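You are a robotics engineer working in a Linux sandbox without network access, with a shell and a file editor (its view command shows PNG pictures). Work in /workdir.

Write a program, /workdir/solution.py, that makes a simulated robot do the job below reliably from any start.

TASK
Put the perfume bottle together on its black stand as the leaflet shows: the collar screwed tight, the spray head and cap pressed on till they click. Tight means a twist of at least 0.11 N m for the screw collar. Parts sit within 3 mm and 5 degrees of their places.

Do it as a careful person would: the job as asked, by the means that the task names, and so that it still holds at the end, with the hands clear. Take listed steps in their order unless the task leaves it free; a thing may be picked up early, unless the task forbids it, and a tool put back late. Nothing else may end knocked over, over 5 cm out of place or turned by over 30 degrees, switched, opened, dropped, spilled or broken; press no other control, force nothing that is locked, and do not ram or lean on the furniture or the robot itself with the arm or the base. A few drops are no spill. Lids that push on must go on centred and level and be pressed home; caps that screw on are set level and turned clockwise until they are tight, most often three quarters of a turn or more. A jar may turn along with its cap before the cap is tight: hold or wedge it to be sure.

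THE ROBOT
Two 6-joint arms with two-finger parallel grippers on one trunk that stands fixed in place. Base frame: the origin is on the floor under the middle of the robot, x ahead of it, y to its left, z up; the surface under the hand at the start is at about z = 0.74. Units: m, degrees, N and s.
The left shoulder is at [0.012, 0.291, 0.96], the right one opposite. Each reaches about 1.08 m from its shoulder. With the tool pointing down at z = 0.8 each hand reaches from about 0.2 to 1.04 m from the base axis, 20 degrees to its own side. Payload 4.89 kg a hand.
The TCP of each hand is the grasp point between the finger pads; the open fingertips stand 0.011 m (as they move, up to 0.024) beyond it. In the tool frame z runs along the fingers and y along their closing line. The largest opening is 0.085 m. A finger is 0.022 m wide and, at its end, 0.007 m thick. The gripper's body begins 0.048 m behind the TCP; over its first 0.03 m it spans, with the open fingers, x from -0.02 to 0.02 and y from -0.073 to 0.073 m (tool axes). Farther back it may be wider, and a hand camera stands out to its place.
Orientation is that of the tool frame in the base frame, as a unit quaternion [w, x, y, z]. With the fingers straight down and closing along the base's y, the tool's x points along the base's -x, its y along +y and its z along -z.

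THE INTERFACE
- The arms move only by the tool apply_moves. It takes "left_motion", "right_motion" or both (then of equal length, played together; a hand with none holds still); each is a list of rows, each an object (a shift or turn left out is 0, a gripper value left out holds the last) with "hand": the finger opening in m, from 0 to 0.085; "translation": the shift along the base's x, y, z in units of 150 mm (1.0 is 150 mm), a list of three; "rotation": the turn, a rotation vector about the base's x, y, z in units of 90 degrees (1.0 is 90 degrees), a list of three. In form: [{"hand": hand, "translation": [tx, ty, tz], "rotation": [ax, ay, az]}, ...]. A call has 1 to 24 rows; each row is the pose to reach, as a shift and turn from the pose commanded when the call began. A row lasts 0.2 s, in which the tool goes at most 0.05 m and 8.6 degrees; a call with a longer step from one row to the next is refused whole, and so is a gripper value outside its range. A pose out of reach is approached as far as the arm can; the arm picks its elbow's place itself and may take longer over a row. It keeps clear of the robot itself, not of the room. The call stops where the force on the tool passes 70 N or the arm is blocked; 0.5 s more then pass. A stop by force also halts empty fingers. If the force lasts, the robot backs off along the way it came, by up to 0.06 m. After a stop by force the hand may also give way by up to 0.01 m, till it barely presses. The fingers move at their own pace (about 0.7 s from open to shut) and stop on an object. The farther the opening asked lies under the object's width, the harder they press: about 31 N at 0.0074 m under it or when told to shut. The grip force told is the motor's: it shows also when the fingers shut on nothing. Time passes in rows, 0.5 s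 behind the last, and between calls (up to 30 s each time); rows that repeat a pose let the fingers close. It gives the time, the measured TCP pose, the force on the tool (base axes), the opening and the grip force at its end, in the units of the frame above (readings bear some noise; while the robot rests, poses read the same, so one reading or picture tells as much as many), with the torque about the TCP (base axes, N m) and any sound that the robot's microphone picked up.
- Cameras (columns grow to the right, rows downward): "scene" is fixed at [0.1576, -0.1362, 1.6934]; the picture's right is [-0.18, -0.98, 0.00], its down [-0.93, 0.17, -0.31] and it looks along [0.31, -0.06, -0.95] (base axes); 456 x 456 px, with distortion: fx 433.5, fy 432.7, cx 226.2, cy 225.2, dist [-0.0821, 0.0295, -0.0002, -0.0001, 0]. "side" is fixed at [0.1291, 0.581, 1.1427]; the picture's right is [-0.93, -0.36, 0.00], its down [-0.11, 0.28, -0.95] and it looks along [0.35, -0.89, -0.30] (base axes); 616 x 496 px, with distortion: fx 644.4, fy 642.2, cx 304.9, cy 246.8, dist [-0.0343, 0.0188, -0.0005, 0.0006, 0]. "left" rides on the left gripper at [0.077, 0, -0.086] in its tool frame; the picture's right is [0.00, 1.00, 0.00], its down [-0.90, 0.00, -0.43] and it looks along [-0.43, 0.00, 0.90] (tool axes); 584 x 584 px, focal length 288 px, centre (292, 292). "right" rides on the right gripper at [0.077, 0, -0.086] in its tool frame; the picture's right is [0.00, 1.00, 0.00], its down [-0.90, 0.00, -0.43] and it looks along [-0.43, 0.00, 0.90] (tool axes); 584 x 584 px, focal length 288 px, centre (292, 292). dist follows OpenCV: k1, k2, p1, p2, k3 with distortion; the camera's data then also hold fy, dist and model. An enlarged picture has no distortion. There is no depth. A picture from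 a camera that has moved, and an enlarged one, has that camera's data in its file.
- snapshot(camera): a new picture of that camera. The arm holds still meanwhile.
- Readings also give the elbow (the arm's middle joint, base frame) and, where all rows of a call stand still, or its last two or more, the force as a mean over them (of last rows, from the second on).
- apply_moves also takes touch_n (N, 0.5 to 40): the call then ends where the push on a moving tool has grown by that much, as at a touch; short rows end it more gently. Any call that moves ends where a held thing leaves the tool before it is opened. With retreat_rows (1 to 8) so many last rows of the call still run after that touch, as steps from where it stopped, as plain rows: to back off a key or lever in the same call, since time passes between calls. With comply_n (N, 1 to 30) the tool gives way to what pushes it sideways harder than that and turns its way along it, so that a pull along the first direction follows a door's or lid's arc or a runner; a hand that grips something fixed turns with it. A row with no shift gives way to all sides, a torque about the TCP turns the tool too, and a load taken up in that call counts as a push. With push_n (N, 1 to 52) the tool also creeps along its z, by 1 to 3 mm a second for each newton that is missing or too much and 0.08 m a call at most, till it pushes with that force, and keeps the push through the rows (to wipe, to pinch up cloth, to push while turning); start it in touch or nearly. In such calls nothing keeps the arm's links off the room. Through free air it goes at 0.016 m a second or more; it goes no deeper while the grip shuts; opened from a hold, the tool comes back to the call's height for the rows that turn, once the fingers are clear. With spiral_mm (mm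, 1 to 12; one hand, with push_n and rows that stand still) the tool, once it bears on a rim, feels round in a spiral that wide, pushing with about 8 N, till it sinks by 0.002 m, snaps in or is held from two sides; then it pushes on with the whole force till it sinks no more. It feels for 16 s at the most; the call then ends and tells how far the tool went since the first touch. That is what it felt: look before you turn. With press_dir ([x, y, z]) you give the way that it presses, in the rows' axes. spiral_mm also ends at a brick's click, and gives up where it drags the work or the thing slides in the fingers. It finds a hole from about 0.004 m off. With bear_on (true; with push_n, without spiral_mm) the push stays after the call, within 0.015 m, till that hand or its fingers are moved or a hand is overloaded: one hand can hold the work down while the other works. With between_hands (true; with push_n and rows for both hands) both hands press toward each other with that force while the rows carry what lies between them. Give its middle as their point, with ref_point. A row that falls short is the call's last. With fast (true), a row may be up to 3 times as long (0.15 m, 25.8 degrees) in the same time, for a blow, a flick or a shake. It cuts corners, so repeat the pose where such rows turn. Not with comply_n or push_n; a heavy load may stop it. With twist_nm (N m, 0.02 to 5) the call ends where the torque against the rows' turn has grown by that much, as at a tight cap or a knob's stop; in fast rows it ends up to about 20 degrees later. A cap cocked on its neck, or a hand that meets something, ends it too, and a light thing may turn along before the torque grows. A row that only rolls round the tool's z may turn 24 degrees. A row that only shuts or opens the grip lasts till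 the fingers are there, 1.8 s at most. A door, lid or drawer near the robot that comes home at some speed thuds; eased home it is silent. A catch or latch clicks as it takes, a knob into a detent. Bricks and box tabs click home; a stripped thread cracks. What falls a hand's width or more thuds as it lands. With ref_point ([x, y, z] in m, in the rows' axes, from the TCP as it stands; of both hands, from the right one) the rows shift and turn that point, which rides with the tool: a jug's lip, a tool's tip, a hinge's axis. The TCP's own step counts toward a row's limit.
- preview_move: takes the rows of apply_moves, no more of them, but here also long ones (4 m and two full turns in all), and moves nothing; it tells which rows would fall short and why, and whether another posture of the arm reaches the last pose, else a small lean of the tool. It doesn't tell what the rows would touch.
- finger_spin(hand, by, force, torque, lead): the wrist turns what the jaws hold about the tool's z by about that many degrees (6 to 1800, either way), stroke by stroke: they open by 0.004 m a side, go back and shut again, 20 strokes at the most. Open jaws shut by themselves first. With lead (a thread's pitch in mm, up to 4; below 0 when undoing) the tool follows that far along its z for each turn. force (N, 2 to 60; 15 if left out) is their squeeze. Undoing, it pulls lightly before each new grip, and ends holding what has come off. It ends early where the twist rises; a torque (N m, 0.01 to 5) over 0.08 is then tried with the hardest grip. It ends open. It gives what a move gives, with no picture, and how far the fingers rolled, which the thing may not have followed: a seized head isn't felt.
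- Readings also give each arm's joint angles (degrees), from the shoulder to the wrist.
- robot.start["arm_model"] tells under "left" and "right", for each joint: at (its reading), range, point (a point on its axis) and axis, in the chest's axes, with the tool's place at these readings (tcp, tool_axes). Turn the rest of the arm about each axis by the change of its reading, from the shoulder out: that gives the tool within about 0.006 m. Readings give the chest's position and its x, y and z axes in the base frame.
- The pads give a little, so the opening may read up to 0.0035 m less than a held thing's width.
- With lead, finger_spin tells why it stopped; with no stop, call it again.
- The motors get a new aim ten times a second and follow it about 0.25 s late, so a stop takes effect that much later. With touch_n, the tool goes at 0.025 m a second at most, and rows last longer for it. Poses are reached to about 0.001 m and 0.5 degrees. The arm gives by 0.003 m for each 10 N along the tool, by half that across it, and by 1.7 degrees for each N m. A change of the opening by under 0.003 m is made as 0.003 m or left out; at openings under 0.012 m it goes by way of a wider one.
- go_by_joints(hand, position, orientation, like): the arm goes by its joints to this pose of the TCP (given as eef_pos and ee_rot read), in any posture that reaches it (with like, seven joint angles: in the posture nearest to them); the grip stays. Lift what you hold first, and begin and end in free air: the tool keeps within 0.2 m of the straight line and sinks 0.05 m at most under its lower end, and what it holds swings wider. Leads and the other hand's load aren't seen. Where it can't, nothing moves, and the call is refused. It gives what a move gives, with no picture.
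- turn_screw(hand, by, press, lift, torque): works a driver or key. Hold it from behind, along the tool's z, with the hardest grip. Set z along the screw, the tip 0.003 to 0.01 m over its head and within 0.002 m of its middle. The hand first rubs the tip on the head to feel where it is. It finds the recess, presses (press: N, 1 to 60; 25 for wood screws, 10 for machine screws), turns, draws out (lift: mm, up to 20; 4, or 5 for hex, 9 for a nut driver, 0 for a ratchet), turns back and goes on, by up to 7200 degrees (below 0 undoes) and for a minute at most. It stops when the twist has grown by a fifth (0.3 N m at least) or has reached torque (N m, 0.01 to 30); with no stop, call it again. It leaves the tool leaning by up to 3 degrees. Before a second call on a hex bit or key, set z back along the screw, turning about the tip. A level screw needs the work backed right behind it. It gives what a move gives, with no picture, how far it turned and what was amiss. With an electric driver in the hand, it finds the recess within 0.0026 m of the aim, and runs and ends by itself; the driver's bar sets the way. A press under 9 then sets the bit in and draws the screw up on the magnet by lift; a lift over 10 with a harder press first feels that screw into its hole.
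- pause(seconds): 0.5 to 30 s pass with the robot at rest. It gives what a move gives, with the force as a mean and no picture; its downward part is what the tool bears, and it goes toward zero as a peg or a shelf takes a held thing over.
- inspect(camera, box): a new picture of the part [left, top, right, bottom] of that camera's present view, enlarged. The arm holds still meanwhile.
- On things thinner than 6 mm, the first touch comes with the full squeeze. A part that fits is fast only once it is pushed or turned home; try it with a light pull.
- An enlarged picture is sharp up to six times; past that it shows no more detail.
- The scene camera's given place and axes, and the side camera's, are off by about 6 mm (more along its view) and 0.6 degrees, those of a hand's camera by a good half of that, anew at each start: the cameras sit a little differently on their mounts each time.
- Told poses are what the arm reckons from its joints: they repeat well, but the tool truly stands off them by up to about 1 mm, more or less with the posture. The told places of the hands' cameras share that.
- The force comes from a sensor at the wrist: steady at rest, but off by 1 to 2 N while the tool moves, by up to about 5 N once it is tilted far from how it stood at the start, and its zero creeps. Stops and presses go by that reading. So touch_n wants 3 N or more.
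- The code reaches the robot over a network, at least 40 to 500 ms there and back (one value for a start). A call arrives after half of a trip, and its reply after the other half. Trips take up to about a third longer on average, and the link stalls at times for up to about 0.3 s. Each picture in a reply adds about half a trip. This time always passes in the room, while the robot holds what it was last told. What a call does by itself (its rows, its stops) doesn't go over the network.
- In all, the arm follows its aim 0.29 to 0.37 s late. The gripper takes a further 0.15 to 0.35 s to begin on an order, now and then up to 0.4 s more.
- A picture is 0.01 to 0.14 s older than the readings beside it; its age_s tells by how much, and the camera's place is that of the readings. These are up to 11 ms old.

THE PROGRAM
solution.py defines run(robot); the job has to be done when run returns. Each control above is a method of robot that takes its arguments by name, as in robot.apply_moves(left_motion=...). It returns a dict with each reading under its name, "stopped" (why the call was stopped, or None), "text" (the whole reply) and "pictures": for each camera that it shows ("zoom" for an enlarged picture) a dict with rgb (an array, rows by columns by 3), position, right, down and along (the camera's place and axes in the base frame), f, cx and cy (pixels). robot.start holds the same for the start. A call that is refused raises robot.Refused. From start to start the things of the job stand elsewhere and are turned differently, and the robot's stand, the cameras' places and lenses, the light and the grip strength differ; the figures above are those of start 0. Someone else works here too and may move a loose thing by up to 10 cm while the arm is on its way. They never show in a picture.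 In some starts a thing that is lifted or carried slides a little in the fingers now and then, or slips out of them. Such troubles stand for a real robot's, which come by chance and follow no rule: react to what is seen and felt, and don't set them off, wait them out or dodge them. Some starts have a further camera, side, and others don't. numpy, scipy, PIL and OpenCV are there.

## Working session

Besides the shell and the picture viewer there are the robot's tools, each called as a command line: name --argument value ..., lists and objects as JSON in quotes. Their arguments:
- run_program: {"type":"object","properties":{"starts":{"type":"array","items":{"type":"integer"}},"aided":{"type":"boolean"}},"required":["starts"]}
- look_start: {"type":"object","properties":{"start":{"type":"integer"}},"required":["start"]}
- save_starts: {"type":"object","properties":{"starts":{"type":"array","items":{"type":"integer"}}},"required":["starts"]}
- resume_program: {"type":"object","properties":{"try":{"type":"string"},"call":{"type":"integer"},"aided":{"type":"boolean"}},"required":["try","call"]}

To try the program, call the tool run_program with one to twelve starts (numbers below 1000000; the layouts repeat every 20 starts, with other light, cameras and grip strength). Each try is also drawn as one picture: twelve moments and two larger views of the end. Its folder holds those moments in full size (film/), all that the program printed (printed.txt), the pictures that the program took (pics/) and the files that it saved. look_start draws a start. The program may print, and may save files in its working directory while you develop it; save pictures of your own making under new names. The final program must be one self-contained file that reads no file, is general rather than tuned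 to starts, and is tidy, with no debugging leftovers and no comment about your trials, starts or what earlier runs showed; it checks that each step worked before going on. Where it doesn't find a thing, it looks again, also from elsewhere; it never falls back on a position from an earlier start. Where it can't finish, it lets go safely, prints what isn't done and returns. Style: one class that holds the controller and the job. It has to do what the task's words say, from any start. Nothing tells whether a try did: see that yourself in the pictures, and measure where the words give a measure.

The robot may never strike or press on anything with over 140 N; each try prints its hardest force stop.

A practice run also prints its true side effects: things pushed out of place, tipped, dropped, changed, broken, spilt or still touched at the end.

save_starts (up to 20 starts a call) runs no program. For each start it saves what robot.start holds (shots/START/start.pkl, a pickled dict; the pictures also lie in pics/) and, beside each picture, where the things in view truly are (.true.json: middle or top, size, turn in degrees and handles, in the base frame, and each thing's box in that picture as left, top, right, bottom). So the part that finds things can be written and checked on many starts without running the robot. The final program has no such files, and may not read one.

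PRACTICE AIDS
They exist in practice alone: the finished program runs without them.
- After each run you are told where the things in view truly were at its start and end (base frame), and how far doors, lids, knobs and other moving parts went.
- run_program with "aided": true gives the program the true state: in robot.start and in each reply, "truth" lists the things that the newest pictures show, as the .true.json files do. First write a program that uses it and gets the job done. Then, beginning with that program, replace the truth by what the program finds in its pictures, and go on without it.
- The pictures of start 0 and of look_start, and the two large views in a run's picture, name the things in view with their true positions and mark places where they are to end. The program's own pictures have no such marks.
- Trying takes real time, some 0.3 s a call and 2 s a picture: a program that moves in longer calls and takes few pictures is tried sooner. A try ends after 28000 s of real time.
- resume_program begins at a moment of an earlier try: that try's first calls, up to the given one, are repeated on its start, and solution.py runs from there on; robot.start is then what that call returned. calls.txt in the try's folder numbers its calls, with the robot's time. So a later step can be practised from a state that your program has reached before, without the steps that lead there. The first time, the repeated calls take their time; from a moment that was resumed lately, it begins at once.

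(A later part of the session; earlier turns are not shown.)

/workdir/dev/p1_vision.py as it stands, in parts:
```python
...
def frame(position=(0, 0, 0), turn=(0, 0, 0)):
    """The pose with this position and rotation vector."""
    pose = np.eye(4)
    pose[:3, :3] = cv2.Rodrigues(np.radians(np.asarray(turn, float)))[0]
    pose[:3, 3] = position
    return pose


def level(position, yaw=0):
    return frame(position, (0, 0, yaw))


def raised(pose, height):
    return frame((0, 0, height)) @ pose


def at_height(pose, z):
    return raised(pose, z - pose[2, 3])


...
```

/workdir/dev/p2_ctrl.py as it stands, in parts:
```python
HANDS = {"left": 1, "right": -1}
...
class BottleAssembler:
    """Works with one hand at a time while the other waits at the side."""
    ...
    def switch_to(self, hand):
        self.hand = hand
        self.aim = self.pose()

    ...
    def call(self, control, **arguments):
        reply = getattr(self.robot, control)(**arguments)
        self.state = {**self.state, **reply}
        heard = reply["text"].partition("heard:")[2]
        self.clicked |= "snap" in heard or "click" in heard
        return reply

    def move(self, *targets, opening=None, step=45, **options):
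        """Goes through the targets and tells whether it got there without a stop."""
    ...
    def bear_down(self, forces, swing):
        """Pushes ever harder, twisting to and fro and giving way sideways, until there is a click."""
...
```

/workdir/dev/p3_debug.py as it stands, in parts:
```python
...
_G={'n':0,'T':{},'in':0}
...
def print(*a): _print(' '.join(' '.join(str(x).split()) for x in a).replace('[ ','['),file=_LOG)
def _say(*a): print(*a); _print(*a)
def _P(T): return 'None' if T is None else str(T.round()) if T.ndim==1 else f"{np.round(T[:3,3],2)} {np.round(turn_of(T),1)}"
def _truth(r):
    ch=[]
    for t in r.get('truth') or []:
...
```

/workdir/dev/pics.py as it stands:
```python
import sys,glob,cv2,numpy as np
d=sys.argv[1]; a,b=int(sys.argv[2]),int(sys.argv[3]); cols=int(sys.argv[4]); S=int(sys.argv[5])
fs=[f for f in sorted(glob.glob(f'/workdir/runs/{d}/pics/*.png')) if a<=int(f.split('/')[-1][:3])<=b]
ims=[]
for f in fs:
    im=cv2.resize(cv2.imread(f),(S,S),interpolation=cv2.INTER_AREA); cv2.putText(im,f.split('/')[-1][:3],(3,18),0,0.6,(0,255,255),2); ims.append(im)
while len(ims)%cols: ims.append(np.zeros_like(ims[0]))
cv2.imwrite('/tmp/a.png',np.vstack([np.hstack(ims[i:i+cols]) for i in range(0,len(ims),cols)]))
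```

```bash
cd /workdir/runs; cut -c1-330 038*/log.txt
```

```text
TRUE stand(528,-147,0,20,-102,0) flask(528,-147,8,97,-101,0) sleeve(528,-147,20,80,-102,0) plate(529,-147,76,87,-101,0) seal(528,-148,91,102,-132,0) pump(529,-148,18,120,-167,0) band(453,-497,0,7,-150,0) collar(528,-147,88,107,-152,0) head(482,-332,4,17,-87,0) cap(566,-371,4,44,-87,0) tray_r(524,-325,0,14,-87,0) tray_l(566,66,0,
#1 ap r n2 t505.9 [499.8 -141.2 170. ] [-0.1 0.2 -11.9] F [-0.6, 0.6, 0.8] Mz -0.04 o 85.2 0  
#2 ap r n18 t510.5 [529.2 -147.2 118.9] [0.2 -0.1 59.7] F [-0.3, -0.2, 1.0] Mz -0.01 o 33.6 0  
#3 ap r n1 t512.0 [529.2 -147.2 118.9] [0.2 -0.1 59.7] F [-0.2, -0.1, 0.9] Mz -0.01 o 24.8 35  
TRUE collar(529,-148,88,107,-152,0)
#4 ap r n3 t513.5 [529.3 -146.8 118.8] [0.1 -0.1 54.1] F [-3.2, -0.3, 13.0] Mz 0.02 o 24.8 34 push_n=12 
TRUE pump(529,-148,18,120,-169,0) collar(529,-147,88,107,-158,0)
torque 0.03
#5 ap r n3 t515.1 [529.3 -146.7 118.7] [-0.1 0. 48.1] F [-3.3, -1.0, 13.1] Mz 0.02 o 24.8 35 push_n=12 
TRUE seal(529,-148,91,102,-134,0) collar(529,-147,88,107,-164,0)
torque 0.03
#6 ap r n3 t516.6 [529.2 -146.8 118.6] [0.1 -0.1 42.1] F [-3.4, -0.7, 12.5] Mz 0.03 o 24.8 34 push_n=12 
TRUE pump(529,-147,18,120,-171,0) collar(529,-147,88,107,-169,0)
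torque 0.04
#7 ap r n3 t518.1 [529.5 -146.5 118.2] [-0.1 -0.3 36.2] F [-2.5, -0.5, 11.4] Mz 0.06 o 24.8 34 push_n=12 
TRUE flask(529,-147,8,97,-103,0) collar(529,-147,88,107,-172,0)
torque 0.07
#8 ap r n3 t519.7 [529.4 -146.7 117.3] [-0.1 -0.4 30. ] F [-2.0, -0.5, 9.3] Mz 0.04 o 24.8 35 push_n=12 
torque 0.05
#9 ap r n3 t521.2 [529.9 -146.8 116.6] [-0. -0.2 23.8] F [-1.8, -0.6, 10.8] Mz 0.05 o 24.4 35 push_n=12 
TRUE collar(529,-147,88,107,-173,0)
torque 0.06
#10 ap r n3 t522.7 [529.6 -147.1 116.3] [0.1 -0.4 18.1] F [-0.3, -0.5, 11.9] Mz 0.05 o 24.0 35 push_n=12 
TRUE pump(529,-148,18,120,-173,0) collar(528,-147,88,107,-177,0)
torque 0.06
#11 ap r n3 t524.2 [529.5 -147. 116.2] [-0.2 -0.6 11.9] F [0.5, -1.6, 9.6] Mz 0.06 o 24.4 35 push_n=12 
TRUE seal(528,-148,91,102,-136,0) collar(528,-147,88,107,178,0)
torque 0.07
#12 ap r n3 t525.8 [529.3 -147.1 116. ] [-0.1 -0.6 6. ] F [0.7, -1.1, 9.6] Mz 0.1 o 24.4 35 push_n=12 
TRUE plate(529,-147,76,88,-103,0) pump(528,-148,17,120,-175,0) collar(528,-147,87,107,173,0)
torque 0.11
#13 ap r n3 t527.3 [529.7 -146.8 115.9] [-0.2 -0.3 -0. ] F [-1.9, -1.9, 11.9] Mz 0.13 o 24.4 34 push_n=12 
TRUE collar(528,-147,87,107,168,0)
torque 0.14
#14 ap r n3 t528.9 [529.4 -147. 115.7] [0. -0.5 -6. ] F [-1.4, -2.5, 12.2] Mz 0.14 o 24.4 35 push_n=12 
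TRUE seal(528,-147,91,102,-138,0) pump(528,-147,17,120,-177,0) collar(528,-147,87,107,163,0)
torque 0.15
#15 ap r n3 t530.4 [529.7 -147. 115.3] [-0.1 -0.6 -11.8] F [1.4, -1.7, 9.2] Mz 0.13 o 24.8 34 push_n=12 
TRUE stand(528,-147,0,20,-104,0) flask(528,-147,8,97,-105,0) sleeve(528,-147,20,80,-104,0) pump(528,-147,17,120,-179,0) collar(528,-147,87,107,161,0)
torque 0.14
#16 ap r n1 t532.4 [529.6 -147.1 115.3] [-0.1 -0.6 -11.8] F [-0.2, 0.0, 0.4] Mz -0.04 o 33.6 0  
>> tighten  0.14 
#17 ap r n1 t533.7 [529.7 -147.1 115.3] [-0.1 -0.6 -11.8] F [-0.3, 0.1, 0.4] Mz -0.04 o 42.8 0  
Not done: flask, sleeve, plate, seal, pump, collar, band, head, cap.
```

```bash
cd /workdir/runs; sed -n 135,229p 029_start101/calls.txt | awk '{printf "%s:%s%s ",$1,$2,($4=="inspect"?"i":"")}'; echo; for d in 015_* 016_* 019_* 02[0-4]_* 030_*; do [ -f $d/log.txt ] && grep -q "^torque" $d/log.txt && echo $d grip $(grep -B3 "^torque" $d/log.txt | grep "^#" | head -1 | sed 's/.* o [0-9.]* \([0-9]*\).*/\1/') $(grep "^torque" $d/log.txt | awk '{print $2}'); done; cd ../dev; python pics.py 029_start101 140 272 5 280
```

```text
135:256.8i 136:260.3 137:261.8 138:264.1 139:264.4i 140:265.7i 141:267.6 142:271.9 143:276.0 144:280.1 145:282.8 146:285.6 147:287.3 148:288.9 149:291.1 150:291.3i 151:295.2 152:296.9 153:298.4 154:299.9 155:300.3i 156:303.7 157:305.2 158:307.3 159:307.6i 160:308.8i 161:310.7 162:315.0 163:319.1 164:323.2 165:325.9 166:327.9 167:329.4 168:331.6 169:331.9i 170:335.4 171:339.0 172:341.5 173:341.8i 174:345.1 175:345.4i 176:348.0 177:349.8 178:351.1 179:352.9 180:353.1i 181:354.9 182:356.9 183:359.0 184:359.3i 185:360.7i 186:362.5 187:366.4 188:369.1 189:371.9 190:373.8 191:375.4 192:377.6 193:377.9i 194:384.1 195:385.6 196:391.6 197:393.5 198:399.2 199:400.8 200:406.4 201:408.3 202:414.1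 203:415.6 204:421.1 205:423.1 206:428.8 207:430.3 208:435.9 209:437.9 210:443.6 211:445.1 212:451.1 213:453.2 214:458.9 215:460.4 216:466.0 217:467.7 218:473.5 219:475.2 220:484.3 221:486.3 222:492.0 223:493.6 224:495.6 225:497.1 226:498.6 227:501.9 228:502.2i 229:508.3 
015_start0 grip 31 0.06 0.08 0.07 0.07 0.06 0.11 0.15 0.18 0.17 0.15 0.09 0.14
015_start10 grip 36 0.01 0.06 0.07 0.12 0.16 0.18 0.17 0.14 0.06 0.16 0.19 0.19
015_start11 grip 37 0.05 0.04 0.08 0.13 0.18 0.17 0.17 0.1 0.01 0.19 0.22 0.19
015_start3 grip 30 0.01 0.04 0.07 0.08 0.1 0.15 0.18 0.17 0.15 0.11 0.1 0.2
015_start5 grip 35 0.07 0.08 0.11 0.16 0.18 0.17 0.17 0.14 0.07 0.18 0.23 0.21
015_start6 grip 31 0.02 0.03 0.07 0.11 0.14 0.18 0.16 0.16 0.09 0.13 0.21 0.2
015_start7 grip 33 0.04 0.07 0.09 0.14 0.13 0.13 0.07 0.13 0.17 0.23 0.19 0.18
015_start8 grip 43 0.03 0.04 0.08 0.12 0.15 0.14 0.03 0.17 0.21 0.19 0.21 0.24
015_start9 grip 36 0.05 0.06 0.07 0.1 0.13 0.2 0.2 0.18 0.11 0.03 0.19 0.21
016_start12 grip 36 0.04 0.05 0.06 -0.02 0.06 0.08 0.11 0.16 0.19 0.17
016_start13 grip 33 0.04 0.07 0.06 0.11 0.14 0.18 0.15 0.15 0.11 0.09 0.2
016_start14 grip 37 0.01 0.08 0.05 0.11 0.13 0.16 0.18 0.19
016_start3 grip 30 0.02 0.04 0.07 0.1 0.08 0.01 0.02 0.12 0.16 0.17 0.17
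019_start12 grip 36 0.02 0.06 0.12 0.09 0.07 0.08 0.12 0.2 0.17
019_start16 grip 44 0.02 0.05 0.06 0.07 0.1 0.12 0.22 0.21
019_start17 grip 39 0.01 0.06 0.07 0.1 0.14 0.18 0.16 0.17
019_start18 grip 41 0.01 0.07 0.07 0.09 0.13 0.16 0.2 0.23
019_start19 grip 35 0.04 0.04 0.09 0.06 0.06 0.04 0.1 0.14 0.18 0.18
019_start3 grip 30 0.02 0.04 0.09 0.13 0.17 0.18
024_start11 grip 37 0.02 0.08 0.06 0.02 0.07 0.14 0.18 0.18
024_start4 grip 35 0.03 0.05 0.07 0.09 0.12 0.17 0.17
030_start101 grip 35 0.03 0.04 0.06 0.09 0.12 0.15 0.15 0.14 0.08 -0.05 0.15 0.17
```

View /tmp/a.png

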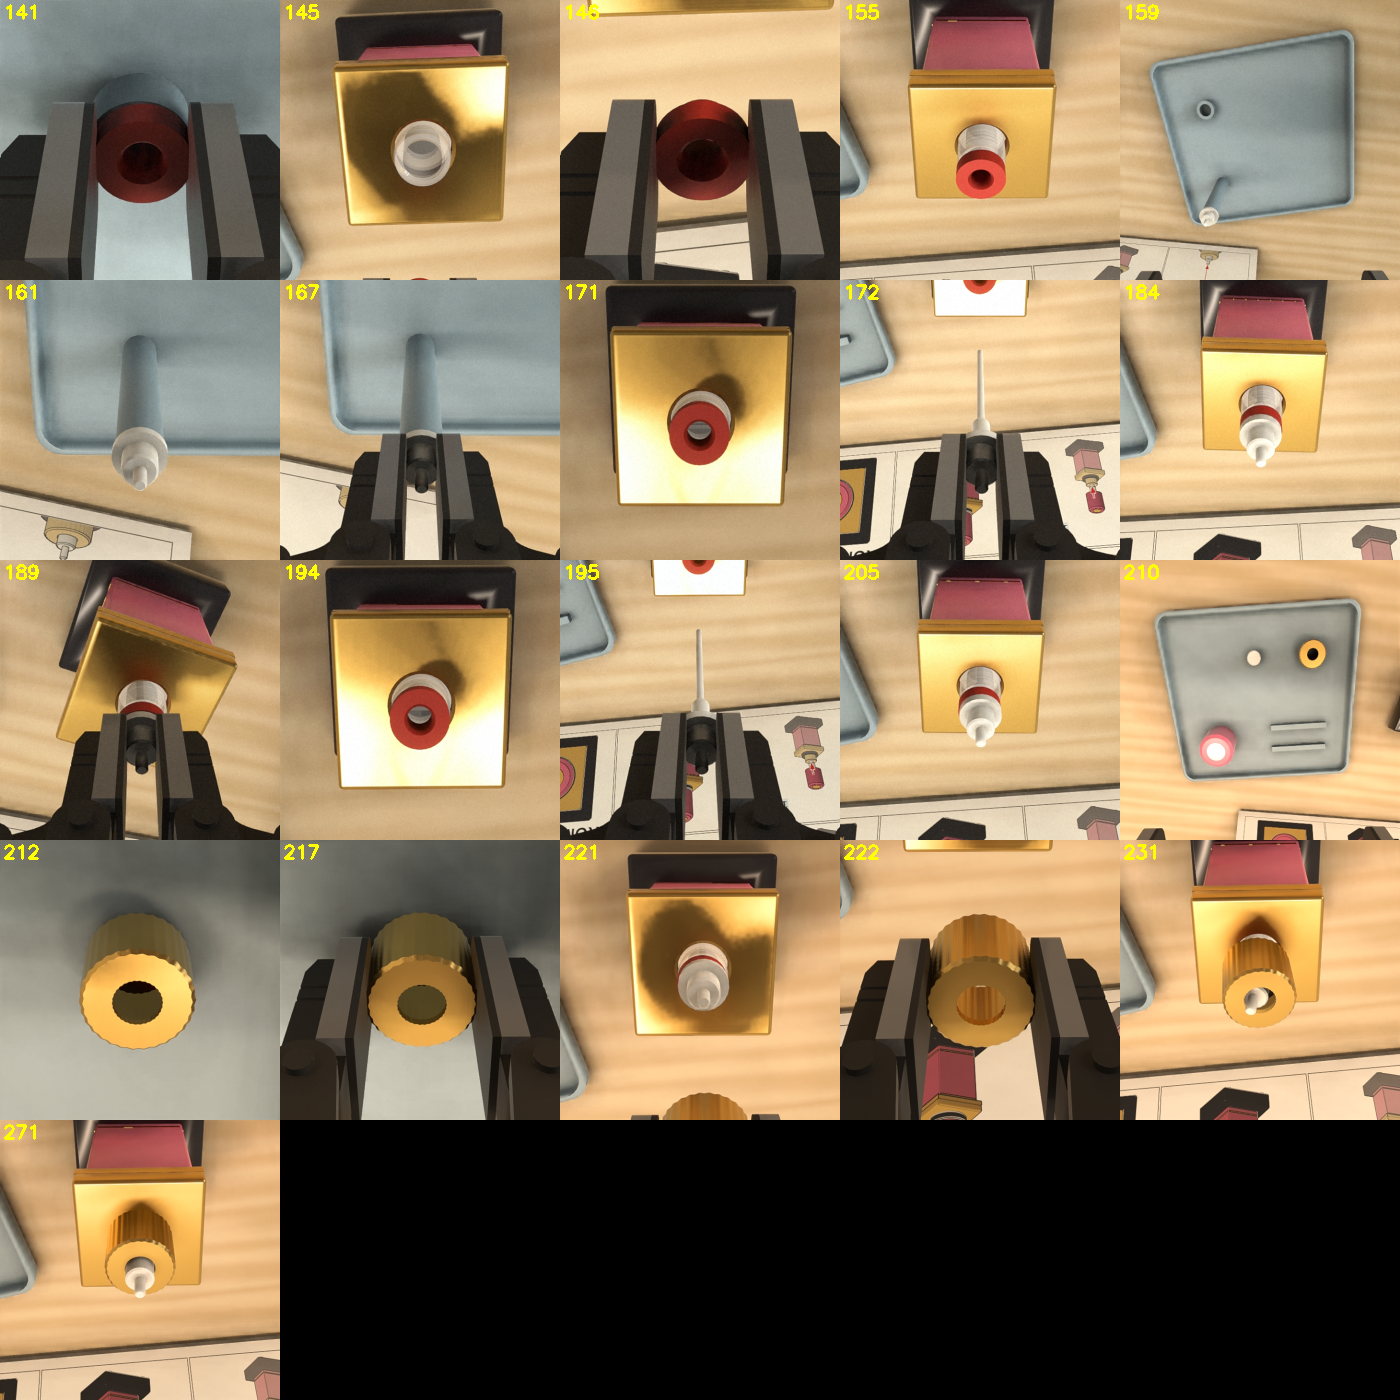

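```bash
cd /workdir/runs; for d in 015_* 016_* 019_* 02[0-4]_* 030_*; do [ -f $d/log.txt ] && grep -q "check pump \[" $d/log.txt && echo $d $(for n in flask sleeve plate seal pump collar band; do echo "| $n" $(grep "GAP $n" $d/log.txt | awk '{print $3}') r $(grep ">> check $n \[" $d/log.txt | sed 's/.*rise \([-0-9.]*\).*/\1/'); done); done; cd ../dev; cat > /tmp/h.py <<'EOF'

def _exp(self):
    self.switch_to('left'); _G['job']=self; _G['part']='pump'
    self.call('pause',seconds=0.5)
    self.move(raised(self.aim,-3),step=2,touch_n=6)
    self.move(*[self.aim]*5,push_n=8)
    self.move(*[self.aim]*5,push_n=14)
BottleAssembler.assemble=_exp
_init=BottleAssembler.__init__
def _dinit(self,robot):
    robot.start.update(robot.pause(seconds=0.5)); robot.start['pictures']={h:robot.snapshot(camera=h)['pictures'][h] for h in HANDS}; _init(self,robot)
BottleAssembler.__init__=_dinit
EOF
./mk dev /tmp/h.py
```

```text
015_start0 | flask -0.5 r -0.2 | sleeve -0.2 r 0.1 | plate 0.3 r 0.1 | seal -0.3 r -0.7 | pump -0.8 r 0.1 | collar 0.1 r 6.3 0.3 | band 0.3 r 0.1
015_start10 | flask -0.8 r -0.1 | sleeve -0.5 r 0.0 | plate 3.7 3.5 r 0.3 | seal -0.5 r -0.1 | pump -1.1 r 0.0 | collar 9.6 -0.0 r 6.0 0.0 | band 0.1 r -0.1
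015_start11 | flask 0.1 r 0.8 | sleeve -0.1 r -0.2 | plate 0.3 r 0.8 | seal -0.5 r -0.6 | pump -0.5 r 0.7 | collar 0.3 r 5.5 0.5 | band 0.1 r -0.1
015_start3 | flask -0.0 r 0.3 | sleeve -0.1 r 0.3 | plate 0.4 r 0.7 | seal -0.6 r -0.8 | pump -0.8 r -0.1 | collar 7.1 -0.6 r 6.4 0.4 | band r
015_start5 | flask -0.2 r -0.0 | sleeve 0.1 r 0.0 | plate 0.4 r 0.4 | seal -0.4 r -0.9 | pump -0.6 r -0.2 | collar 0.1 r 6.2 0.0 | band -0.0 r 0.4
015_start6 | flask -0.6 r -0.3 | sleeve -0.3 r -0.7 | plate 0.3 r 1.1 | seal -0.6 r -0.9 | pump -0.4 r -0.5 | collar 7.2 -0.8 r 6.1 0.1 | band -0.1 r 0.0
015_start7 | flask -0.6 r -0.0 | sleeve -0.5 r -0.1 | plate -0.1 r -0.3 | seal -0.7 r -0.8 | pump -1.2 r -0.1 | collar -0.5 r 5.7 0.2 | band -0.2 r 0.0
015_start8 | flask 8.8 -0.6 r -0.1 | sleeve -0.1 r -0.2 | plate 0.1 r 0.7 | seal -0.5 r -0.6 | pump -0.8 r -0.2 | collar 7.6 -0.3 r 6.2 0.7 | band 17.5 -0.1 r 0.2
015_start9 | flask -0.5 r -0.1 | sleeve -0.2 r -0.2 | plate 0.2 r 0.3 | seal -0.8 r -0.6 | pump -0.7 r -0.3 | collar -0.1 r 5.9 -0.1 | band 0.1 r 0.0
016_start12 | flask -0.3 r 0.3 | sleeve -0.3 r 0.3 | plate 0.4 r 0.6 | seal -0.2 r -0.9 | pump -0.7 r 0.2 | collar 0.2 r 6.2 0.5 | band 0.0 r 0.2
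016_start13 | flask -0.1 r 0.2 | sleeve 0.0 r -0.2 | plate 0.4 r 0.7 | seal -0.5 r -0.6 | pump -0.6 r 0.1 | collar 7.1 -1.4 r 6.3 0.6 | band 0.2 r 0.7
016_start14 | flask -0.5 r 0.1 | sleeve -0.1 r -0.1 | plate 0.2 r 0.3 | seal -0.6 r -0.6 | pump -0.5 r 0.1 | collar 1.0 0.1 r 5.6 0.8 | band 0.3 r 0.7
016_start3 | flask -0.1 r 0.1 | sleeve -0.2 r -0.1 | plate 0.2 r 0.7 | seal -0.3 r -0.3 | pump -0.5 r 0.3 | collar 7.9 0.2 r 6.2 0.5 | band r
019_start12 | flask -0.3 r 0.2 | sleeve 0.3 r 0.0 | plate 0.2 r 0.2 | seal -0.6 r -0.2 | pump -1.1 r 0.6 | collar 0.2 r 6.1 0.4 | band 0.1 r 0.1
019_start16 | flask -0.5 r 0.0 | sleeve -0.2 r -0.1 | plate 0.0 r 0.5 | seal -0.4 r -0.9 | pump -1.2 r -0.2 | collar -0.0 r 6.3 0.5 | band -0.0 r 0.6
019_start17 | flask -0.5 r 0.1 | sleeve 0.0 r -0.6 | plate 0.3 r 0.5 | seal -0.4 r -0.8 | pump -0.7 r -0.3 | collar 0.1 r 6.4 0.4 | band 18.0 -0.1 r 0.5
019_start18 | flask -0.4 r 0.4 | sleeve -0.3 r 0.0 | plate 0.3 r 0.8 | seal -0.4 r -0.3 | pump -0.5 r -0.1 | collar 2.6 -0.7 r 6.0 0.4 | band 0.3 r 0.4
019_start19 | flask -0.2 r 0.4 | sleeve -0.2 r 0.6 | plate 0.1 r 0.7 | seal -0.6 r -1.0 | pump -0.7 r 0.1 | collar 7.2 -0.4 r 5.7 0.3 | band -0.1 r -0.1
019_start3 | flask -0.2 r 0.2 | sleeve 0.0 r -0.2 | plate 10.6 0.6 r 1.1 | seal -0.4 r -0.7 | pump -0.7 r 0.3 | collar 0.4 r 6.4 0.7 | band 0.5 r 0.2
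024_start11 | flask 1.8 1.8 r 0.8 | sleeve 0.2 r -0.1 | plate 0.3 r 0.5 | seal -0.6 r -0.5 | pump -0.5 r 0.4 | collar -2.9 r 5.9 0.2 | band 40.9 r
024_start4 | flask -0.6 r 0.3 | sleeve r -1.3 | plate 0.3 r 0.7 | seal -0.6 r -0.8 | pump -0.9 r 0.0 | collar 7.0 -0.9 r 5.9 0.3 | band 18.1 0.2 r 0.2
030_start101 | flask -0.4 r 0.1 | sleeve -0.1 r -0.1 | plate 0.1 r 0.3 | seal -0.7 r -0.8 | pump -0.6 r -0.0 | collar 0.3 r 5.7 0.5 | band 0.3 r 0.3
1388 ../solution.py
```

resume_program --try "029_start101" --call 145 --aided true

```text
start 101: the program ran to its end; ended at 295 s after 8 calls; force stops 0; side effects: none; picture: runs/039_start101/film.png
truly, at the start (base frame, m): perfume stand middle [0.528, -0.147, 0.75], turned -102.0 degrees; glass flask middle [0.522, 0.105, 0.788], turned -82.0 degrees; lacquer sleeve middle [0.599, 0.117, 0.774], turned -82.0 degrees; square shoulder plate middle [0.562, -0.285, 0.756], turned -87.0 degrees; neck seal middle [0.536, 0.011, 0.752], turned -82.0 degrees; pump with its dip tube middle [0.613, 0.023, 0.801], turned -82.0 degrees; neck band middle [0.453, -0.497, 0.743], turned -150.0 degrees; screw collar middle [0.479, -0.278, 0.754], turned -87.0 degrees; spray head middle [0.482, -0.332, 0.75], turned -87.0 degrees; round perfume cap middle [0.566, -0.371, 0.764], turned -87.0 degrees; bottle tray middle [0.566, 0.066, 0.787], turned -82.0 degrees; perfume leaflet middle [0.775, -0.156, 0.873], turned -96.0 degrees; trim tray middle [0.524, -0.325, 0.747], turned -87.0 degrees
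truly, at the end (base frame, m): perfume stand middle [0.528, -0.147, 0.75], turned -102.0 degrees; glass flask middle [0.528, -0.148, 0.792], turned -102.0 degrees; lacquer sleeve middle [0.528, -0.148, 0.79], turned -102.0 degrees; square shoulder plate middle [0.528, -0.148, 0.822], turned -102.0 degrees; neck seal middle [0.528, -0.148, 0.839], turned -101.0 degrees; pump with its dip tube middle [0.528, -0.148, 0.811], turned -100.0 degrees; neck band middle [0.453, -0.497, 0.743], turned -150.0 degrees; screw collar middle [0.479, -0.278, 0.754], turned -87.0 degrees; spray head middle [0.482, -0.332, 0.75], turned -87.0 degrees; round perfume cap middle [0.566, -0.371, 0.764], turned -87.0 degrees; trim tray middle [0.524, -0.325, 0.747], turned -87.0 degrees; perfume leaflet middle [0.775, -0.156, 0.873], turned -96.0 degrees; bottle tray middle [0.566, 0.066, 0.787], turned -82.0 degrees; blue lead middle [0.605, -0.752, 0.742]; lit mirror middle [0.836, -0.738, 0.845], turned -94.0 degrees
calls 5 built 0
```

```bash
cd /workdir/runs; cut -c1-330 039*/log.txt; grep -B12 -A12 "GAP pump" 030*/log.txt | cut -c1-200
```

```text
TRUE stand(528,-147,0,20,-102,0) flask(528,-148,8,97,-102,0) sleeve(528,-148,20,80,-102,0) plate(528,-148,76,87,-102,0) seal(528,-148,93,104,-101,0) pump(528,-149,20,122,-100,0) band(453,-497,0,7,-150,0) collar(479,-278,4,23,-87,0) head(482,-332,4,17,-87,0) cap(566,-371,4,44,-87,0) tray_r(524,-325,0,14,-87,0) leaflet(775,-156,0,
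#1 pa l n0 t286.4 [529.3 -148.7 131.4] [-0.1 0.3 -9.8] F [-0.4, 0.2, 7.5] Mz 0.0 o 10.0 35 seconds=0.5 
#2 ap l n2 t288.1 [529.2 -148.6 131.4] [-0.1 0.3 -9.8] F [-0.1, 0.1, 1.1] Mz -0.01 o 10.0 34 touch_n=6 stopped in row 2 (left hand): TOUCH
#3 ap l n6 t290.3 [529.1 -148.3 131.3] [-0.5 -0. -9.8] F [-0.4, -0.2, 8.1] Mz 0.0 o 10.0 35 push_n=8 
TRUE pump(528,-148,20,122,-100,0)
#4 ap l n6 t292.4 [529.3 -148.4 131.2] [-0.2 -0. -9.8] F [-1.5, 0.6, 14.2] Mz 0.02 o 10.0 35 push_n=14 
#5 ap l n1 t294.4 [529.1 -148.3 131.3] [-0.2 -0. -9.8] F [-0.2, -0.1, 0.6] Mz 0.01 o 18.4 0  
Not done: flask, sleeve, plate, seal, pump, collar, band, head, cap.
 match stand 5 0.58 [528.95 -147.18 0. ] [-0. -0. -14.2]
#131 inspect left 
 match pump 1 0.71 [559.91 -155.07 120.04] [0.1 -0. -12. ]
 fit pump 1 0.71 [559.89 -155.07 120.11] [0.1 -0. -12. ]
>> measure_load left True pump [0.03 0.08 -112.49] [0. 0.2 0. ]
 fit seal 5 0.83 [528.93 -147.11 91.3 ] [-0. -0. -14.2]
#132 ap l n3 t251.1 [528.6 -147. 222.3] [0. -0.1 -14.1] F [0.2, -0.2, -0.3] Mz 0.0 o 10.0 35  
TRUE pump(528,-147,110,212,-103,0)
#133 ap l n24 t256.8 [528.4 -147.4 174.9] [0. -0.1 -14.1] F [0.5, 0.3, 0.0] Mz 0.0 o 10.0 34 touch_n=6 
TRUE pump(528,-147,63,165,-103,0)
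#134 ap l n24 t262.9 [529. -147.4 130.2] [0. -0.1 -14.1] F [0.6, 0.2, 1.1] Mz 0.01 o 10.0 34 touch_n=6 stopped in row 24 (left hand): TOUCH
TRUE pump(528,-147,18,120,-103,0)
GAP pump -0.6 [0.5 -0.4]
>> put pump None 
#135 ap l n1 t264.4 [529. -147.4 130.1] [0. -0.1 -14.1] F [0.2, -0.1, -0.1] Mz 0.01 o 19.6 0  
#136 ap l n3 t266.0 [528.8 -147.5 160.2] [0. -0.1 -14.1] F [0.5, 0.2, 0.1] Mz 0.0 o 19.6 0  
#137 ap l n3 t268.2 [499.8 -139.9 159.6] [0. -0.2 -14.1] F [0.4, 0.0, 0.1] Mz 0.0 o 84.8 0  
#138 inspect left 
 match stand 5 0.57 [528.77 -147.86 0. ] [-0. 0. -12.5]
 match stand 6 0.62 [528.78 -147.86 0. ] [-0. 0. -12.5]
 match pump 6 0.71 [528.46 -147.66 18.26] [0. 0. -12.5]
>> check pump [528.46 -147.66 18.26] [0. 0. -12.5] rise -0.0 off [-0.3 0.2] true (528, -147, 18, 120, -103, 0)
>> place pump [528.46 -147.66 18.26] [0. 0. -12.5] 
#139 ap l n4 t272.3 [499.8 -139.9 249.7] [-0.1 -0.2 -14.1] F [0.5, 0.0, 0.0] Mz 0.0 o 85.2 0  
#140 ap l n13 t275.8 [494.4 310.4 249.7] [-0. 0.2 -0.1] F [0.2, -0.1, -0.1] Mz 0.0 o 84.8 0  
```

```bash
cd /workdir/runs; sed -n 108,135p 029_start101/calls.txt | awk '{printf "%s:%s%s ",$1,$2,($4=="inspect"?"i":"")}'; echo;  grep -B12 -A12 "GAP seal" 030*/log.txt | cut -c1-200
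```

```text
108:213.0 109:214.3 110:215.8 111:217.4 112:217.7i 113:219.5 114:221.4 115:223.5 116:223.8i 117:224.9i 118:226.7 119:229.2 120:231.9 121:234.7 122:236.4 123:237.9 124:240.1 125:240.4i 126:243.6 127:246.1 128:246.4i 129:248.8 130:249.1i 131:251.7 132:253.4 133:255.0 134:256.5 135:256.8i 
#109 inspect left 
TRUE seal(558,-154,115,127,-101,1)
 match stand 4 0.55 [529.17 -147.15 0. ] [0. -0. -11.9]
#110 inspect left 
 match seal 1 0.74 [559.77 -154.27 114.75] [0. -0.6 -11.6]
 fit seal 1 0.74 [559.29 -154.17 115.31] [-0. -0.1 -11.6]
>> measure_load left True seal [0.48 0.06 -31.6 ] [-0. 0.5 0. ]
 fit flask 4 0.75 [528.99 -147.15 8.3 ] [-0. -0. -11.9]
#111 ap l n3 t215.1 [528.2 -146.7 136.6] [0. -0.5 -11.6] F [0.6, -0.5, 0.5] Mz 0.0 o 16.0 35  
TRUE seal(528,-147,105,116,-101,1)
#112 ap l n9 t218.0 [528.4 -147.1 122.2] [0. -0.5 -11.6] F [0.2, 0.2, 0.7] Mz 0.02 o 16.0 35 touch_n=6 stopped in row 9 (left hand): TOUCH
TRUE seal(528,-147,91,102,-101,0)
GAP seal -0.7 [0.1 -0. ]
>> put seal None 
#113 ap l n1 t219.4 [528.4 -147. 122.2] [0. -0.5 -11.6] F [0.4, -0.1, 0.3] Mz 0.02 o 24.8 0  
#114 ap l n3 t220.9 [528.4 -146.9 156.2] [0. -0.5 -11.6] F [0.8, -0.2, -0.2] Mz -0.01 o 24.8 0  
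#115 ap l n3 t223.1 [499.8 -140.6 142.3] [-0.1 -0. -12. ] F [0.2, -0.5, 0.5] Mz 0.0 o 85.2 0  
#116 inspect left 
 match stand 4 0.52 [528.69 -147.95 0. ] [-0. 0. -12.4]
 match stand 5 0.58 [528.74 -147.96 0. ] [-0. 0. -12.3]
 match seal 5 0.84 [528.88 -147.65 90.49] [-0.1 0.5 -12.3]
>> check seal [528.88 -147.65 90.49] [-0.1 0.5 -12.3] rise -0.8 off [0.1 0.3] true (528, -147, 91, 102, -101, 0)
>> place seal [528.88 -147.65 90.49] [-0.1 0.5 -12.3] 
#117 ap l n4 t226.7 [499.8 -140.6 220.5] [-0.1 -0. -12. ] F [-0.2, 0.1, 0.0] Mz 0.01 o 85.2 0  
#118 ap l n8 t229.3 [595.9 66.9 219.9] [-0.1 -0.1 -0.2] F [0.1, -0.1, 0.1] Mz 0.0 o 85.2 0  
```

```bash
cd /workdir/dev; cat > h_base.py <<'EOF'

def _go(self):
    self.switch_to(HAND); _G['job']=self; _G['part']=PART; _exp(self)
BottleAssembler.assemble=_go
_init=BottleAssembler.__init__
def _dinit(self,robot):
    robot.start.update(robot.pause(seconds=0.5)); robot.start['pictures']={h:robot.snapshot(camera=h)['pictures'][h] for h in HANDS}; _init(self,robot)
BottleAssembler.__init__=_dinit
EOF
(cat h_base.py; cat <<'EOF'
HAND='left';PART='seal'
def _exp(self):
    self.call('inspect',camera='left',box=[192,280,392,480])
    for r in (0.8,1.5):
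        a=self.aim; t=np.linspace(0,2*np.pi,13)
        self.move(*[frame((r*np.cos(k),r*np.sin(k),0))@a@level((0,0,0),10*np.sin(2*k)) for k in t],a,push_n=6)
    self.call('inspect',camera='left',box=[192,280,392,480])
EOF
) > /tmp/h.py; ./mk dev /tmp/h.py
```

```text
1391 ../solution.py
```

resume_program --try "029_start101" --call 119 --aided true

```text
start 101: the program ran to its end; ended at 245 s after 8 calls; force stops 0; side effects: none; picture: runs/040_start101/film.png
truly, at the start (base frame, m): perfume stand middle [0.528, -0.147, 0.75], turned -102.0 degrees; glass flask middle [0.522, 0.105, 0.788], turned -82.0 degrees; lacquer sleeve middle [0.599, 0.117, 0.774], turned -82.0 degrees; square shoulder plate middle [0.562, -0.285, 0.756], turned -87.0 degrees; neck seal middle [0.536, 0.011, 0.752], turned -82.0 degrees; pump with its dip tube middle [0.613, 0.023, 0.801], turned -82.0 degrees; neck band middle [0.453, -0.497, 0.743], turned -150.0 degrees; screw collar middle [0.479, -0.278, 0.754], turned -87.0 degrees; spray head middle [0.482, -0.332, 0.75], turned -87.0 degrees; round perfume cap middle [0.566, -0.371, 0.764], turned -87.0 degrees; bottle tray middle [0.566, 0.066, 0.787], turned -82.0 degrees; perfume leaflet middle [0.775, -0.156, 0.873], turned -96.0 degrees; trim tray middle [0.524, -0.325, 0.747], turned -87.0 degrees
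truly, at the end (base frame, m): perfume stand middle [0.528, -0.147, 0.75], turned -102.0 degrees; glass flask middle [0.528, -0.148, 0.792], turned -102.0 degrees; lacquer sleeve middle [0.528, -0.148, 0.79], turned -102.0 degrees; square shoulder plate middle [0.528, -0.148, 0.822], turned -103.0 degrees; neck seal middle [0.528, -0.148, 0.839], turned -102.0 degrees; pump with its dip tube middle [0.613, 0.023, 0.801], turned -82.0 degrees; neck band middle [0.453, -0.497, 0.743], turned -150.0 degrees; screw collar middle [0.479, -0.278, 0.754], turned -87.0 degrees; spray head middle [0.482, -0.332, 0.75], turned -87.0 degrees; round perfume cap middle [0.566, -0.371, 0.764], turned -87.0 degrees; trim tray middle [0.524, -0.325, 0.747], turned -87.0 degrees; perfume leaflet middle [0.775, -0.156, 0.873], turned -96.0 degrees; bottle tray middle [0.566, 0.066, 0.787], turned -82.0 degrees; blue lead middle [0.605, -0.752, 0.742]; lit mirror middle [0.836, -0.738, 0.845], turned -94.0 degrees
calls 5 built 0
```

```bash
cd /workdir/runs; cut -c1-230 040*/log.txt
```

```text
TRUE stand(528,-147,0,20,-102,0) flask(528,-148,8,97,-102,0) sleeve(528,-148,20,80,-102,0) plate(528,-148,76,88,-102,0) seal(527,-148,95,106,-102,0) pump(613,23,10,112,-82,0) band(453,-497,0,7,-150,0) collar(479,-278,4,23,-87,0) h
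#1 inspect left 
TRUE seal(527,-148,95,107,-102,0)
#2 ap l n23 t237.4 [528.7 -147.6 125. ] [-0.2 -0.7 -12.2] F [-0.5, 0.3, 5.2] Mz -0.01 o 16.0 35 push_n=6 
TRUE seal(528,-148,94,105,-102,0)
#3 ap l n23 t242.9 [528.5 -147.6 124.3] [-0.1 -0.5 -11.9] F [0.3, 0.9, 5.9] Mz 0.0 o 16.0 35 push_n=6 
#4 inspect left 
#5 ap l n1 t245.1 [528.6 -147.6 124.3] [-0.1 -0.5 -11.9] F [0.4, 0.2, 0.5] Mz 0.01 o 24.8 0  
Not done: flask, sleeve, plate, seal, pump, collar, band, head, cap.
```

```bash
cd /workdir/dev; (cat h_base.py; cat <<'EOF'
HAND='left';PART='seal'
def _exp(self):
    a=self.aim; print(_P(a))
    self.call('inspect',camera='left',box=[192,280,392,480])
    for dx,dy,yaw in ((0,0,0),(0.5,0,0),(1,0,0),(1.5,0,0),(1,0.6,0),(1,-0.6,0),(1,0,8),(1,0,15),(1,0,22),(0,0,15),(-0.5,0,0)):
        b=frame((dx,dy,0))@a@level((0,0,0),yaw)
        self.move(at_height(self.aim,133),at_height(b,133),step=4)
        self.move(at_height(b,119),step=2,touch_n=6)
    self.call('inspect',camera='left',box=[192,280,392,480])
EOF
) > /tmp/h.py; ./mk dev /tmp/h.py
```

```text
1393 ../solution.py
```

resume_program --try "029_start101" --call 119 --aided true

```text
start 101: the program ran to its end; ended at 278 s after 28 calls; force stops 0; side effects: none; picture: runs/041_start101/film.png
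truly, at the start (base frame, m): perfume stand middle [0.528, -0.147, 0.75], turned -102.0 degrees; glass flask middle [0.522, 0.105, 0.788], turned -82.0 degrees; lacquer sleeve middle [0.599, 0.117, 0.774], turned -82.0 degrees; square shoulder plate middle [0.562, -0.285, 0.756], turned -87.0 degrees; neck seal middle [0.536, 0.011, 0.752], turned -82.0 degrees; pump with its dip tube middle [0.613, 0.023, 0.801], turned -82.0 degrees; neck band middle [0.453, -0.497, 0.743], turned -150.0 degrees; screw collar middle [0.479, -0.278, 0.754], turned -87.0 degrees; spray head middle [0.482, -0.332, 0.75], turned -87.0 degrees; round perfume cap middle [0.566, -0.371, 0.764], turned -87.0 degrees; bottle tray middle [0.566, 0.066, 0.787], turned -82.0 degrees; perfume leaflet middle [0.775, -0.156, 0.873], turned -96.0 degrees; trim tray middle [0.524, -0.325, 0.747], turned -87.0 degrees
truly, at the end (base frame, m): perfume stand middle [0.528, -0.147, 0.75], turned -102.0 degrees; glass flask middle [0.528, -0.147, 0.792], turned -103.0 degrees; lacquer sleeve middle [0.528, -0.148, 0.79], turned -103.0 degrees; square shoulder plate middle [0.528, -0.148, 0.822], turned -103.0 degrees; neck seal middle [0.528, -0.147, 0.841], turned -102.0 degrees; pump with its dip tube middle [0.613, 0.023, 0.801], turned -82.0 degrees; neck band middle [0.453, -0.497, 0.743], turned -150.0 degrees; screw collar middle [0.479, -0.278, 0.754], turned -87.0 degrees; spray head middle [0.482, -0.332, 0.75], turned -87.0 degrees; round perfume cap middle [0.566, -0.371, 0.764], turned -87.0 degrees; trim tray middle [0.524, -0.325, 0.747], turned -87.0 degrees; perfume leaflet middle [0.775, -0.156, 0.873], turned -96.0 degrees; bottle tray middle [0.566, 0.066, 0.787], turned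 -82.0 degrees; blue lead middle [0.605, -0.752, 0.742]; lit mirror middle [0.836, -0.738, 0.845], turned -94.0 degrees
calls 25 built 0
```

```bash
cd /workdir/runs; cut -c1-130 041*/log.txt | sed 's/touch_n.*//'; cd ../dev; python pics.py 040_start101 0 999 4 380
```

```text
TRUE stand(528,-147,0,20,-102,0) flask(528,-148,8,97,-102,0) sleeve(528,-148,20,80,-102,0) plate(528,-148,76,88,-102,0) seal(527,-
[527.8 -147.7 126.1] [-0.1 -0.5 -12.1]
#1 inspect left 
TRUE seal(527,-148,95,107,-102,0)
#2 ap l n4 t233.6 [527.5 -147.3 132.9] [-0.1 -0.5 -12.1] F [0.7, 0.0, -1.6] Mz -0.01 o 16.0 35  
TRUE flask(528,-148,15,104,-102,0) plate(528,-147,83,94,-102,0) seal(527,-148,102,113,-102,0)
#3 ap l n7 t235.8 [527.7 -147.5 126.1] [-0.1 -0.5 -12.1] F [-0.1, 0.1, 0.7] Mz -0.01 o 16.0 34 
TRUE flask(528,-148,8,97,-102,0) plate(528,-147,76,88,-102,0) seal(527,-148,95,106,-102,0)
#4 ap l n4 t237.5 [528.6 -147.9 132.5] [-0.1 -0.5 -12.1] F [0.5, -0.2, -2.0] Mz 0.0 o 16.0 35  
TRUE flask(528,-148,14,104,-102,1) plate(529,-148,82,94,-102,1) seal(528,-148,102,113,-102,0)
#5 ap l n7 t239.4 [528.2 -147.7 126.3] [-0.1 -0.5 -12.1] F [0.1, 0.3, 1.2] Mz 0.01 o 16.0 35 
TRUE flask(528,-148,8,98,-102,1) plate(529,-148,76,88,-102,1) seal(528,-148,96,107,-102,0)
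#6 ap l n4 t241.2 [529.1 -147.5 132.7] [-0.1 -0.2 -12.1] F [-0.5, -0.1, -1.1] Mz -0.01 o 16.0 35  
TRUE flask(529,-147,15,104,-102,1) plate(529,-147,83,95,-102,1) seal(529,-148,102,113,-102,0)
#7 ap l n7 t243.3 [528.6 -147.2 126. ] [-0.1 -0.4 -12.1] F [-0.5, 0.3, 1.2] Mz 0.01 o 16.0 35 
TRUE flask(529,-148,8,97,-102,1) plate(529,-147,76,88,-102,1) seal(528,-148,96,107,-102,0)
#8 ap l n4 t245.1 [530.1 -147.9 133.2] [-0.1 -0.4 -12.1] F [0.0, 0.3, -1.5] Mz -0.01 o 16.0 35  
TRUE flask(529,-148,15,105,-102,1) plate(530,-148,83,95,-102,1) seal(530,-148,103,114,-102,0)
#9 ap l n8 t247.3 [529.6 -147.6 126.4] [-0.1 -0.4 -12.1] F [-0.2, 0.1, 0.2] Mz 0.0 o 16.0 34 
TRUE flask(529,-148,8,98,-102,1) plate(530,-148,76,88,-102,1) seal(529,-148,96,107,-102,0)
#10 ap l n4 t249.0 [528.9 -146.8 133. ] [-0.1 -0.4 -12.1] F [0.4, -0.3, -1.4] Mz -0.01 o 16.0 35  
TRUE flask(529,-147,15,104,-102,1) plate(529,-147,83,95,-102,1) seal(529,-147,102,113,-102,0)
#11 ap l n8 t251.3 [528.4 -147.7 126.4] [-0.1 -0.4 -12.1] F [-0.5, -0.4, 1.1] Mz 0.01 o 16.0 35 
TRUE flask(529,-148,8,97,-102,1) plate(529,-147,76,88,-102,1) seal(528,-148,96,107,-102,0)
#12 ap l n4 t253.0 [528.9 -148.3 133. ] [-0.1 -0.4 -12.1] F [0.4, 0.4, -1.8] Mz 0.0 o 16.0 35  
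TRUE flask(529,-148,14,104,-102,1) plate(529,-148,83,95,-102,1) seal(529,-148,102,113,-102,0)
#13 ap l n8 t255.0 [528.6 -148. 126.5] [-0.1 -0.4 -12.1] F [0.2, 0.8, 0.5] Mz -0.01 o 16.0 34 
TRUE flask(528,-148,8,98,-102,1) plate(529,-148,76,88,-102,1) seal(528,-148,96,107,-102,0)
#14 ap l n5 t257.1 [528.5 -147.9 132.4] [-0.2 -0.4 -4. ] F [0.3, -0.4, -1.5] Mz -0.01 o 16.0 35  
TRUE flask(528,-148,14,104,-101,1) plate(529,-148,82,94,-101,1) seal(528,-148,102,113,-94,0)
#15 ap l n7 t259.2 [528.4 -147.7 126. ] [-0.1 -0.3 -4. ] F [-0.2, 0.2, 0.5] Mz 0.01 o 16.0 34 
TRUE flask(528,-148,8,97,-101,0) plate(529,-148,76,88,-101,0) seal(528,-148,95,107,-94,0)
#16 ap l n4 t260.9 [528.7 -147.9 133.9] [-0.2 -0.5 3.1] F [0.5, 0.0, -1.8] Mz -0.02 o 16.0 35  
TRUE flask(528,-148,15,105,-100,1) plate(529,-148,84,96,-101,1) seal(528,-148,103,114,-87,0)
#17 ap l n8 t263.2 [528.2 -147.7 125.9] [-0.2 -0.3 3. ] F [-0.2, 0.6, 1.6] Mz 0.01 o 16.0 34 
TRUE flask(528,-148,8,97,-101,0) plate(528,-148,76,88,-101,0) seal(528,-148,95,106,-87,0)
#18 ap l n4 t265.0 [528.3 -148.2 133.5] [-0.2 -0.4 9.9] F [0.7, 0.0, -1.6] Mz -0.01 o 16.0 35  
TRUE flask(528,-148,15,105,-100,0) plate(528,-148,84,95,-101,0) seal(528,-148,103,114,-80,0)
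#19 ap l n8 t267.3 [528.6 -147.7 125.8] [-0.2 -0.4 9.9] F [0.5, 0.0, 0.4] Mz 0.01 o 16.0 34 
TRUE flask(528,-148,8,97,-101,0) plate(528,-148,76,88,-101,0) seal(528,-148,95,106,-80,0)
#20 ap l n4 t269.0 [527.6 -148.2 133.1] [-0.2 -0.5 3.1] F [0.2, -0.1, -1.5] Mz -0.01 o 16.0 35  
TRUE flask(528,-148,15,105,-103,1) plate(528,-148,84,95,-103,1) seal(527,-148,103,114,-87,0)
#21 ap l n8 t271.4 [528. -147.9 125.9] [-0.2 -0.5 3.1] F [0.5, 0.8, 0.8] Mz 0.01 o 16.0 35 
TRUE flask(528,-148,8,97,-103,0) plate(528,-148,76,88,-103,0) seal(528,-148,95,106,-87,0)
#22 ap l n6 t273.5 [527.2 -147.2 133.3] [-0.3 -0.4 -12.1] F [0.7, 0.1, -1.0] Mz 0.0 o 16.0 35  
TRUE flask(528,-148,15,105,-103,0) plate(528,-148,84,95,-103,0) seal(527,-148,103,114,-102,0)
#23 ap l n8 t275.8 [527.9 -146.8 125.8] [-0.2 -0.4 -11.9] F [0.2, 0.5, 1.1] Mz 0.0 o 16.0 35 
TRUE flask(528,-148,8,97,-103,0) plate(528,-148,76,88,-103,0) seal(528,-148,95,106,-102,0)
#24 inspect left 
#25 ap l n1 t277.6 [527.8 -146.9 125.7] [-0.2 -0.4 -11.9] F [0.1, 0.0, 0.5] Mz 0.0 o 24.8 0  
TRUE seal(528,-147,95,106,-102,0)
Not done: flask, sleeve, plate, seal, pump, collar, band, head, cap.
```

View /tmp/a.png

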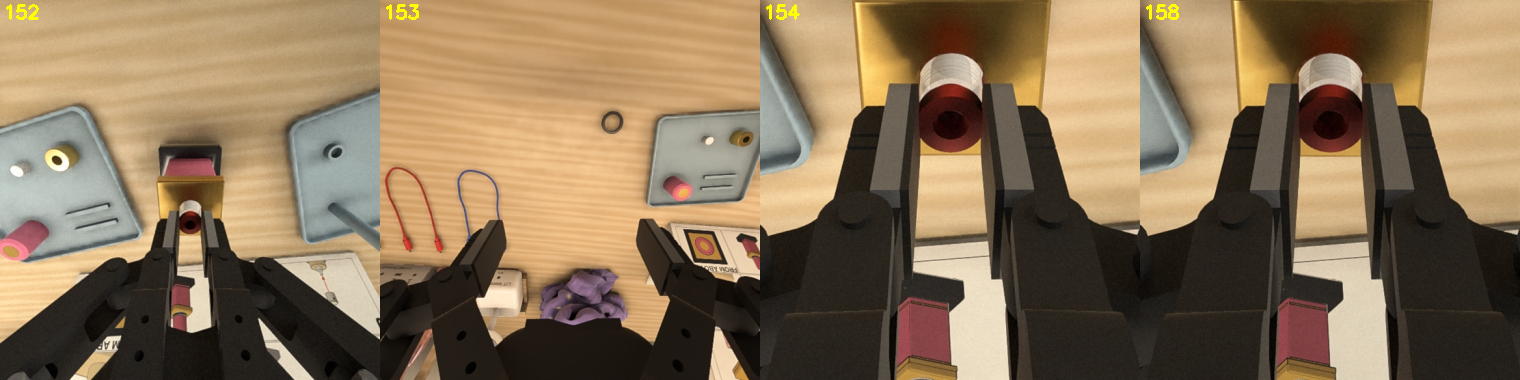

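```bash
cd /workdir/dev; (cat h_base.py; cat <<'EOF'
HAND='left';PART='seal'
def _exp(self):
    self.bear_down(range(8,27,3),20)
    self.move(at_height(self.aim,130),step=4)
EOF
) > /tmp/h.py; ./mk dev /tmp/h.py
```

```text
1388 ../solution.py
```

resume_program --try "029_start101" --call 119 --aided true

```text
start 101: the program ran to its end; ended at 263 s after 12 calls; force stops 0; side effects: none; picture: runs/042_start101/film.png
truly, at the start (base frame, m): perfume stand middle [0.528, -0.147, 0.75], turned -102.0 degrees; glass flask middle [0.522, 0.105, 0.788], turned -82.0 degrees; lacquer sleeve middle [0.599, 0.117, 0.774], turned -82.0 degrees; square shoulder plate middle [0.562, -0.285, 0.756], turned -87.0 degrees; neck seal middle [0.536, 0.011, 0.752], turned -82.0 degrees; pump with its dip tube middle [0.613, 0.023, 0.801], turned -82.0 degrees; neck band middle [0.453, -0.497, 0.743], turned -150.0 degrees; screw collar middle [0.479, -0.278, 0.754], turned -87.0 degrees; spray head middle [0.482, -0.332, 0.75], turned -87.0 degrees; round perfume cap middle [0.566, -0.371, 0.764], turned -87.0 degrees; bottle tray middle [0.566, 0.066, 0.787], turned -82.0 degrees; perfume leaflet middle [0.775, -0.156, 0.873], turned -96.0 degrees; trim tray middle [0.524, -0.325, 0.747], turned -87.0 degrees
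truly, at the end (base frame, m): perfume stand middle [0.528, -0.147, 0.75], turned -101.0 degrees; glass flask middle [0.528, -0.147, 0.792], turned -102.0 degrees; lacquer sleeve middle [0.529, -0.147, 0.79], turned -101.0 degrees; square shoulder plate middle [0.528, -0.147, 0.822], turned -102.0 degrees; neck seal middle [0.528, -0.147, 0.837], turned -124.0 degrees; pump with its dip tube middle [0.613, 0.023, 0.801], turned -82.0 degrees; neck band middle [0.453, -0.497, 0.743], turned -150.0 degrees; screw collar middle [0.479, -0.278, 0.754], turned -87.0 degrees; spray head middle [0.482, -0.332, 0.75], turned -87.0 degrees; round perfume cap middle [0.566, -0.371, 0.764], turned -87.0 degrees; trim tray middle [0.524, -0.325, 0.747], turned -87.0 degrees; perfume leaflet middle [0.775, -0.156, 0.873], turned -96.0 degrees; bottle tray middle [0.566, 0.066, 0.787], turned -82.0 degrees; blue lead middle [0.605, -0.752, 0.742]; lit mirror middle [0.836, -0.738, 0.845], turned -94.0 degrees
calls 9 built 0
```

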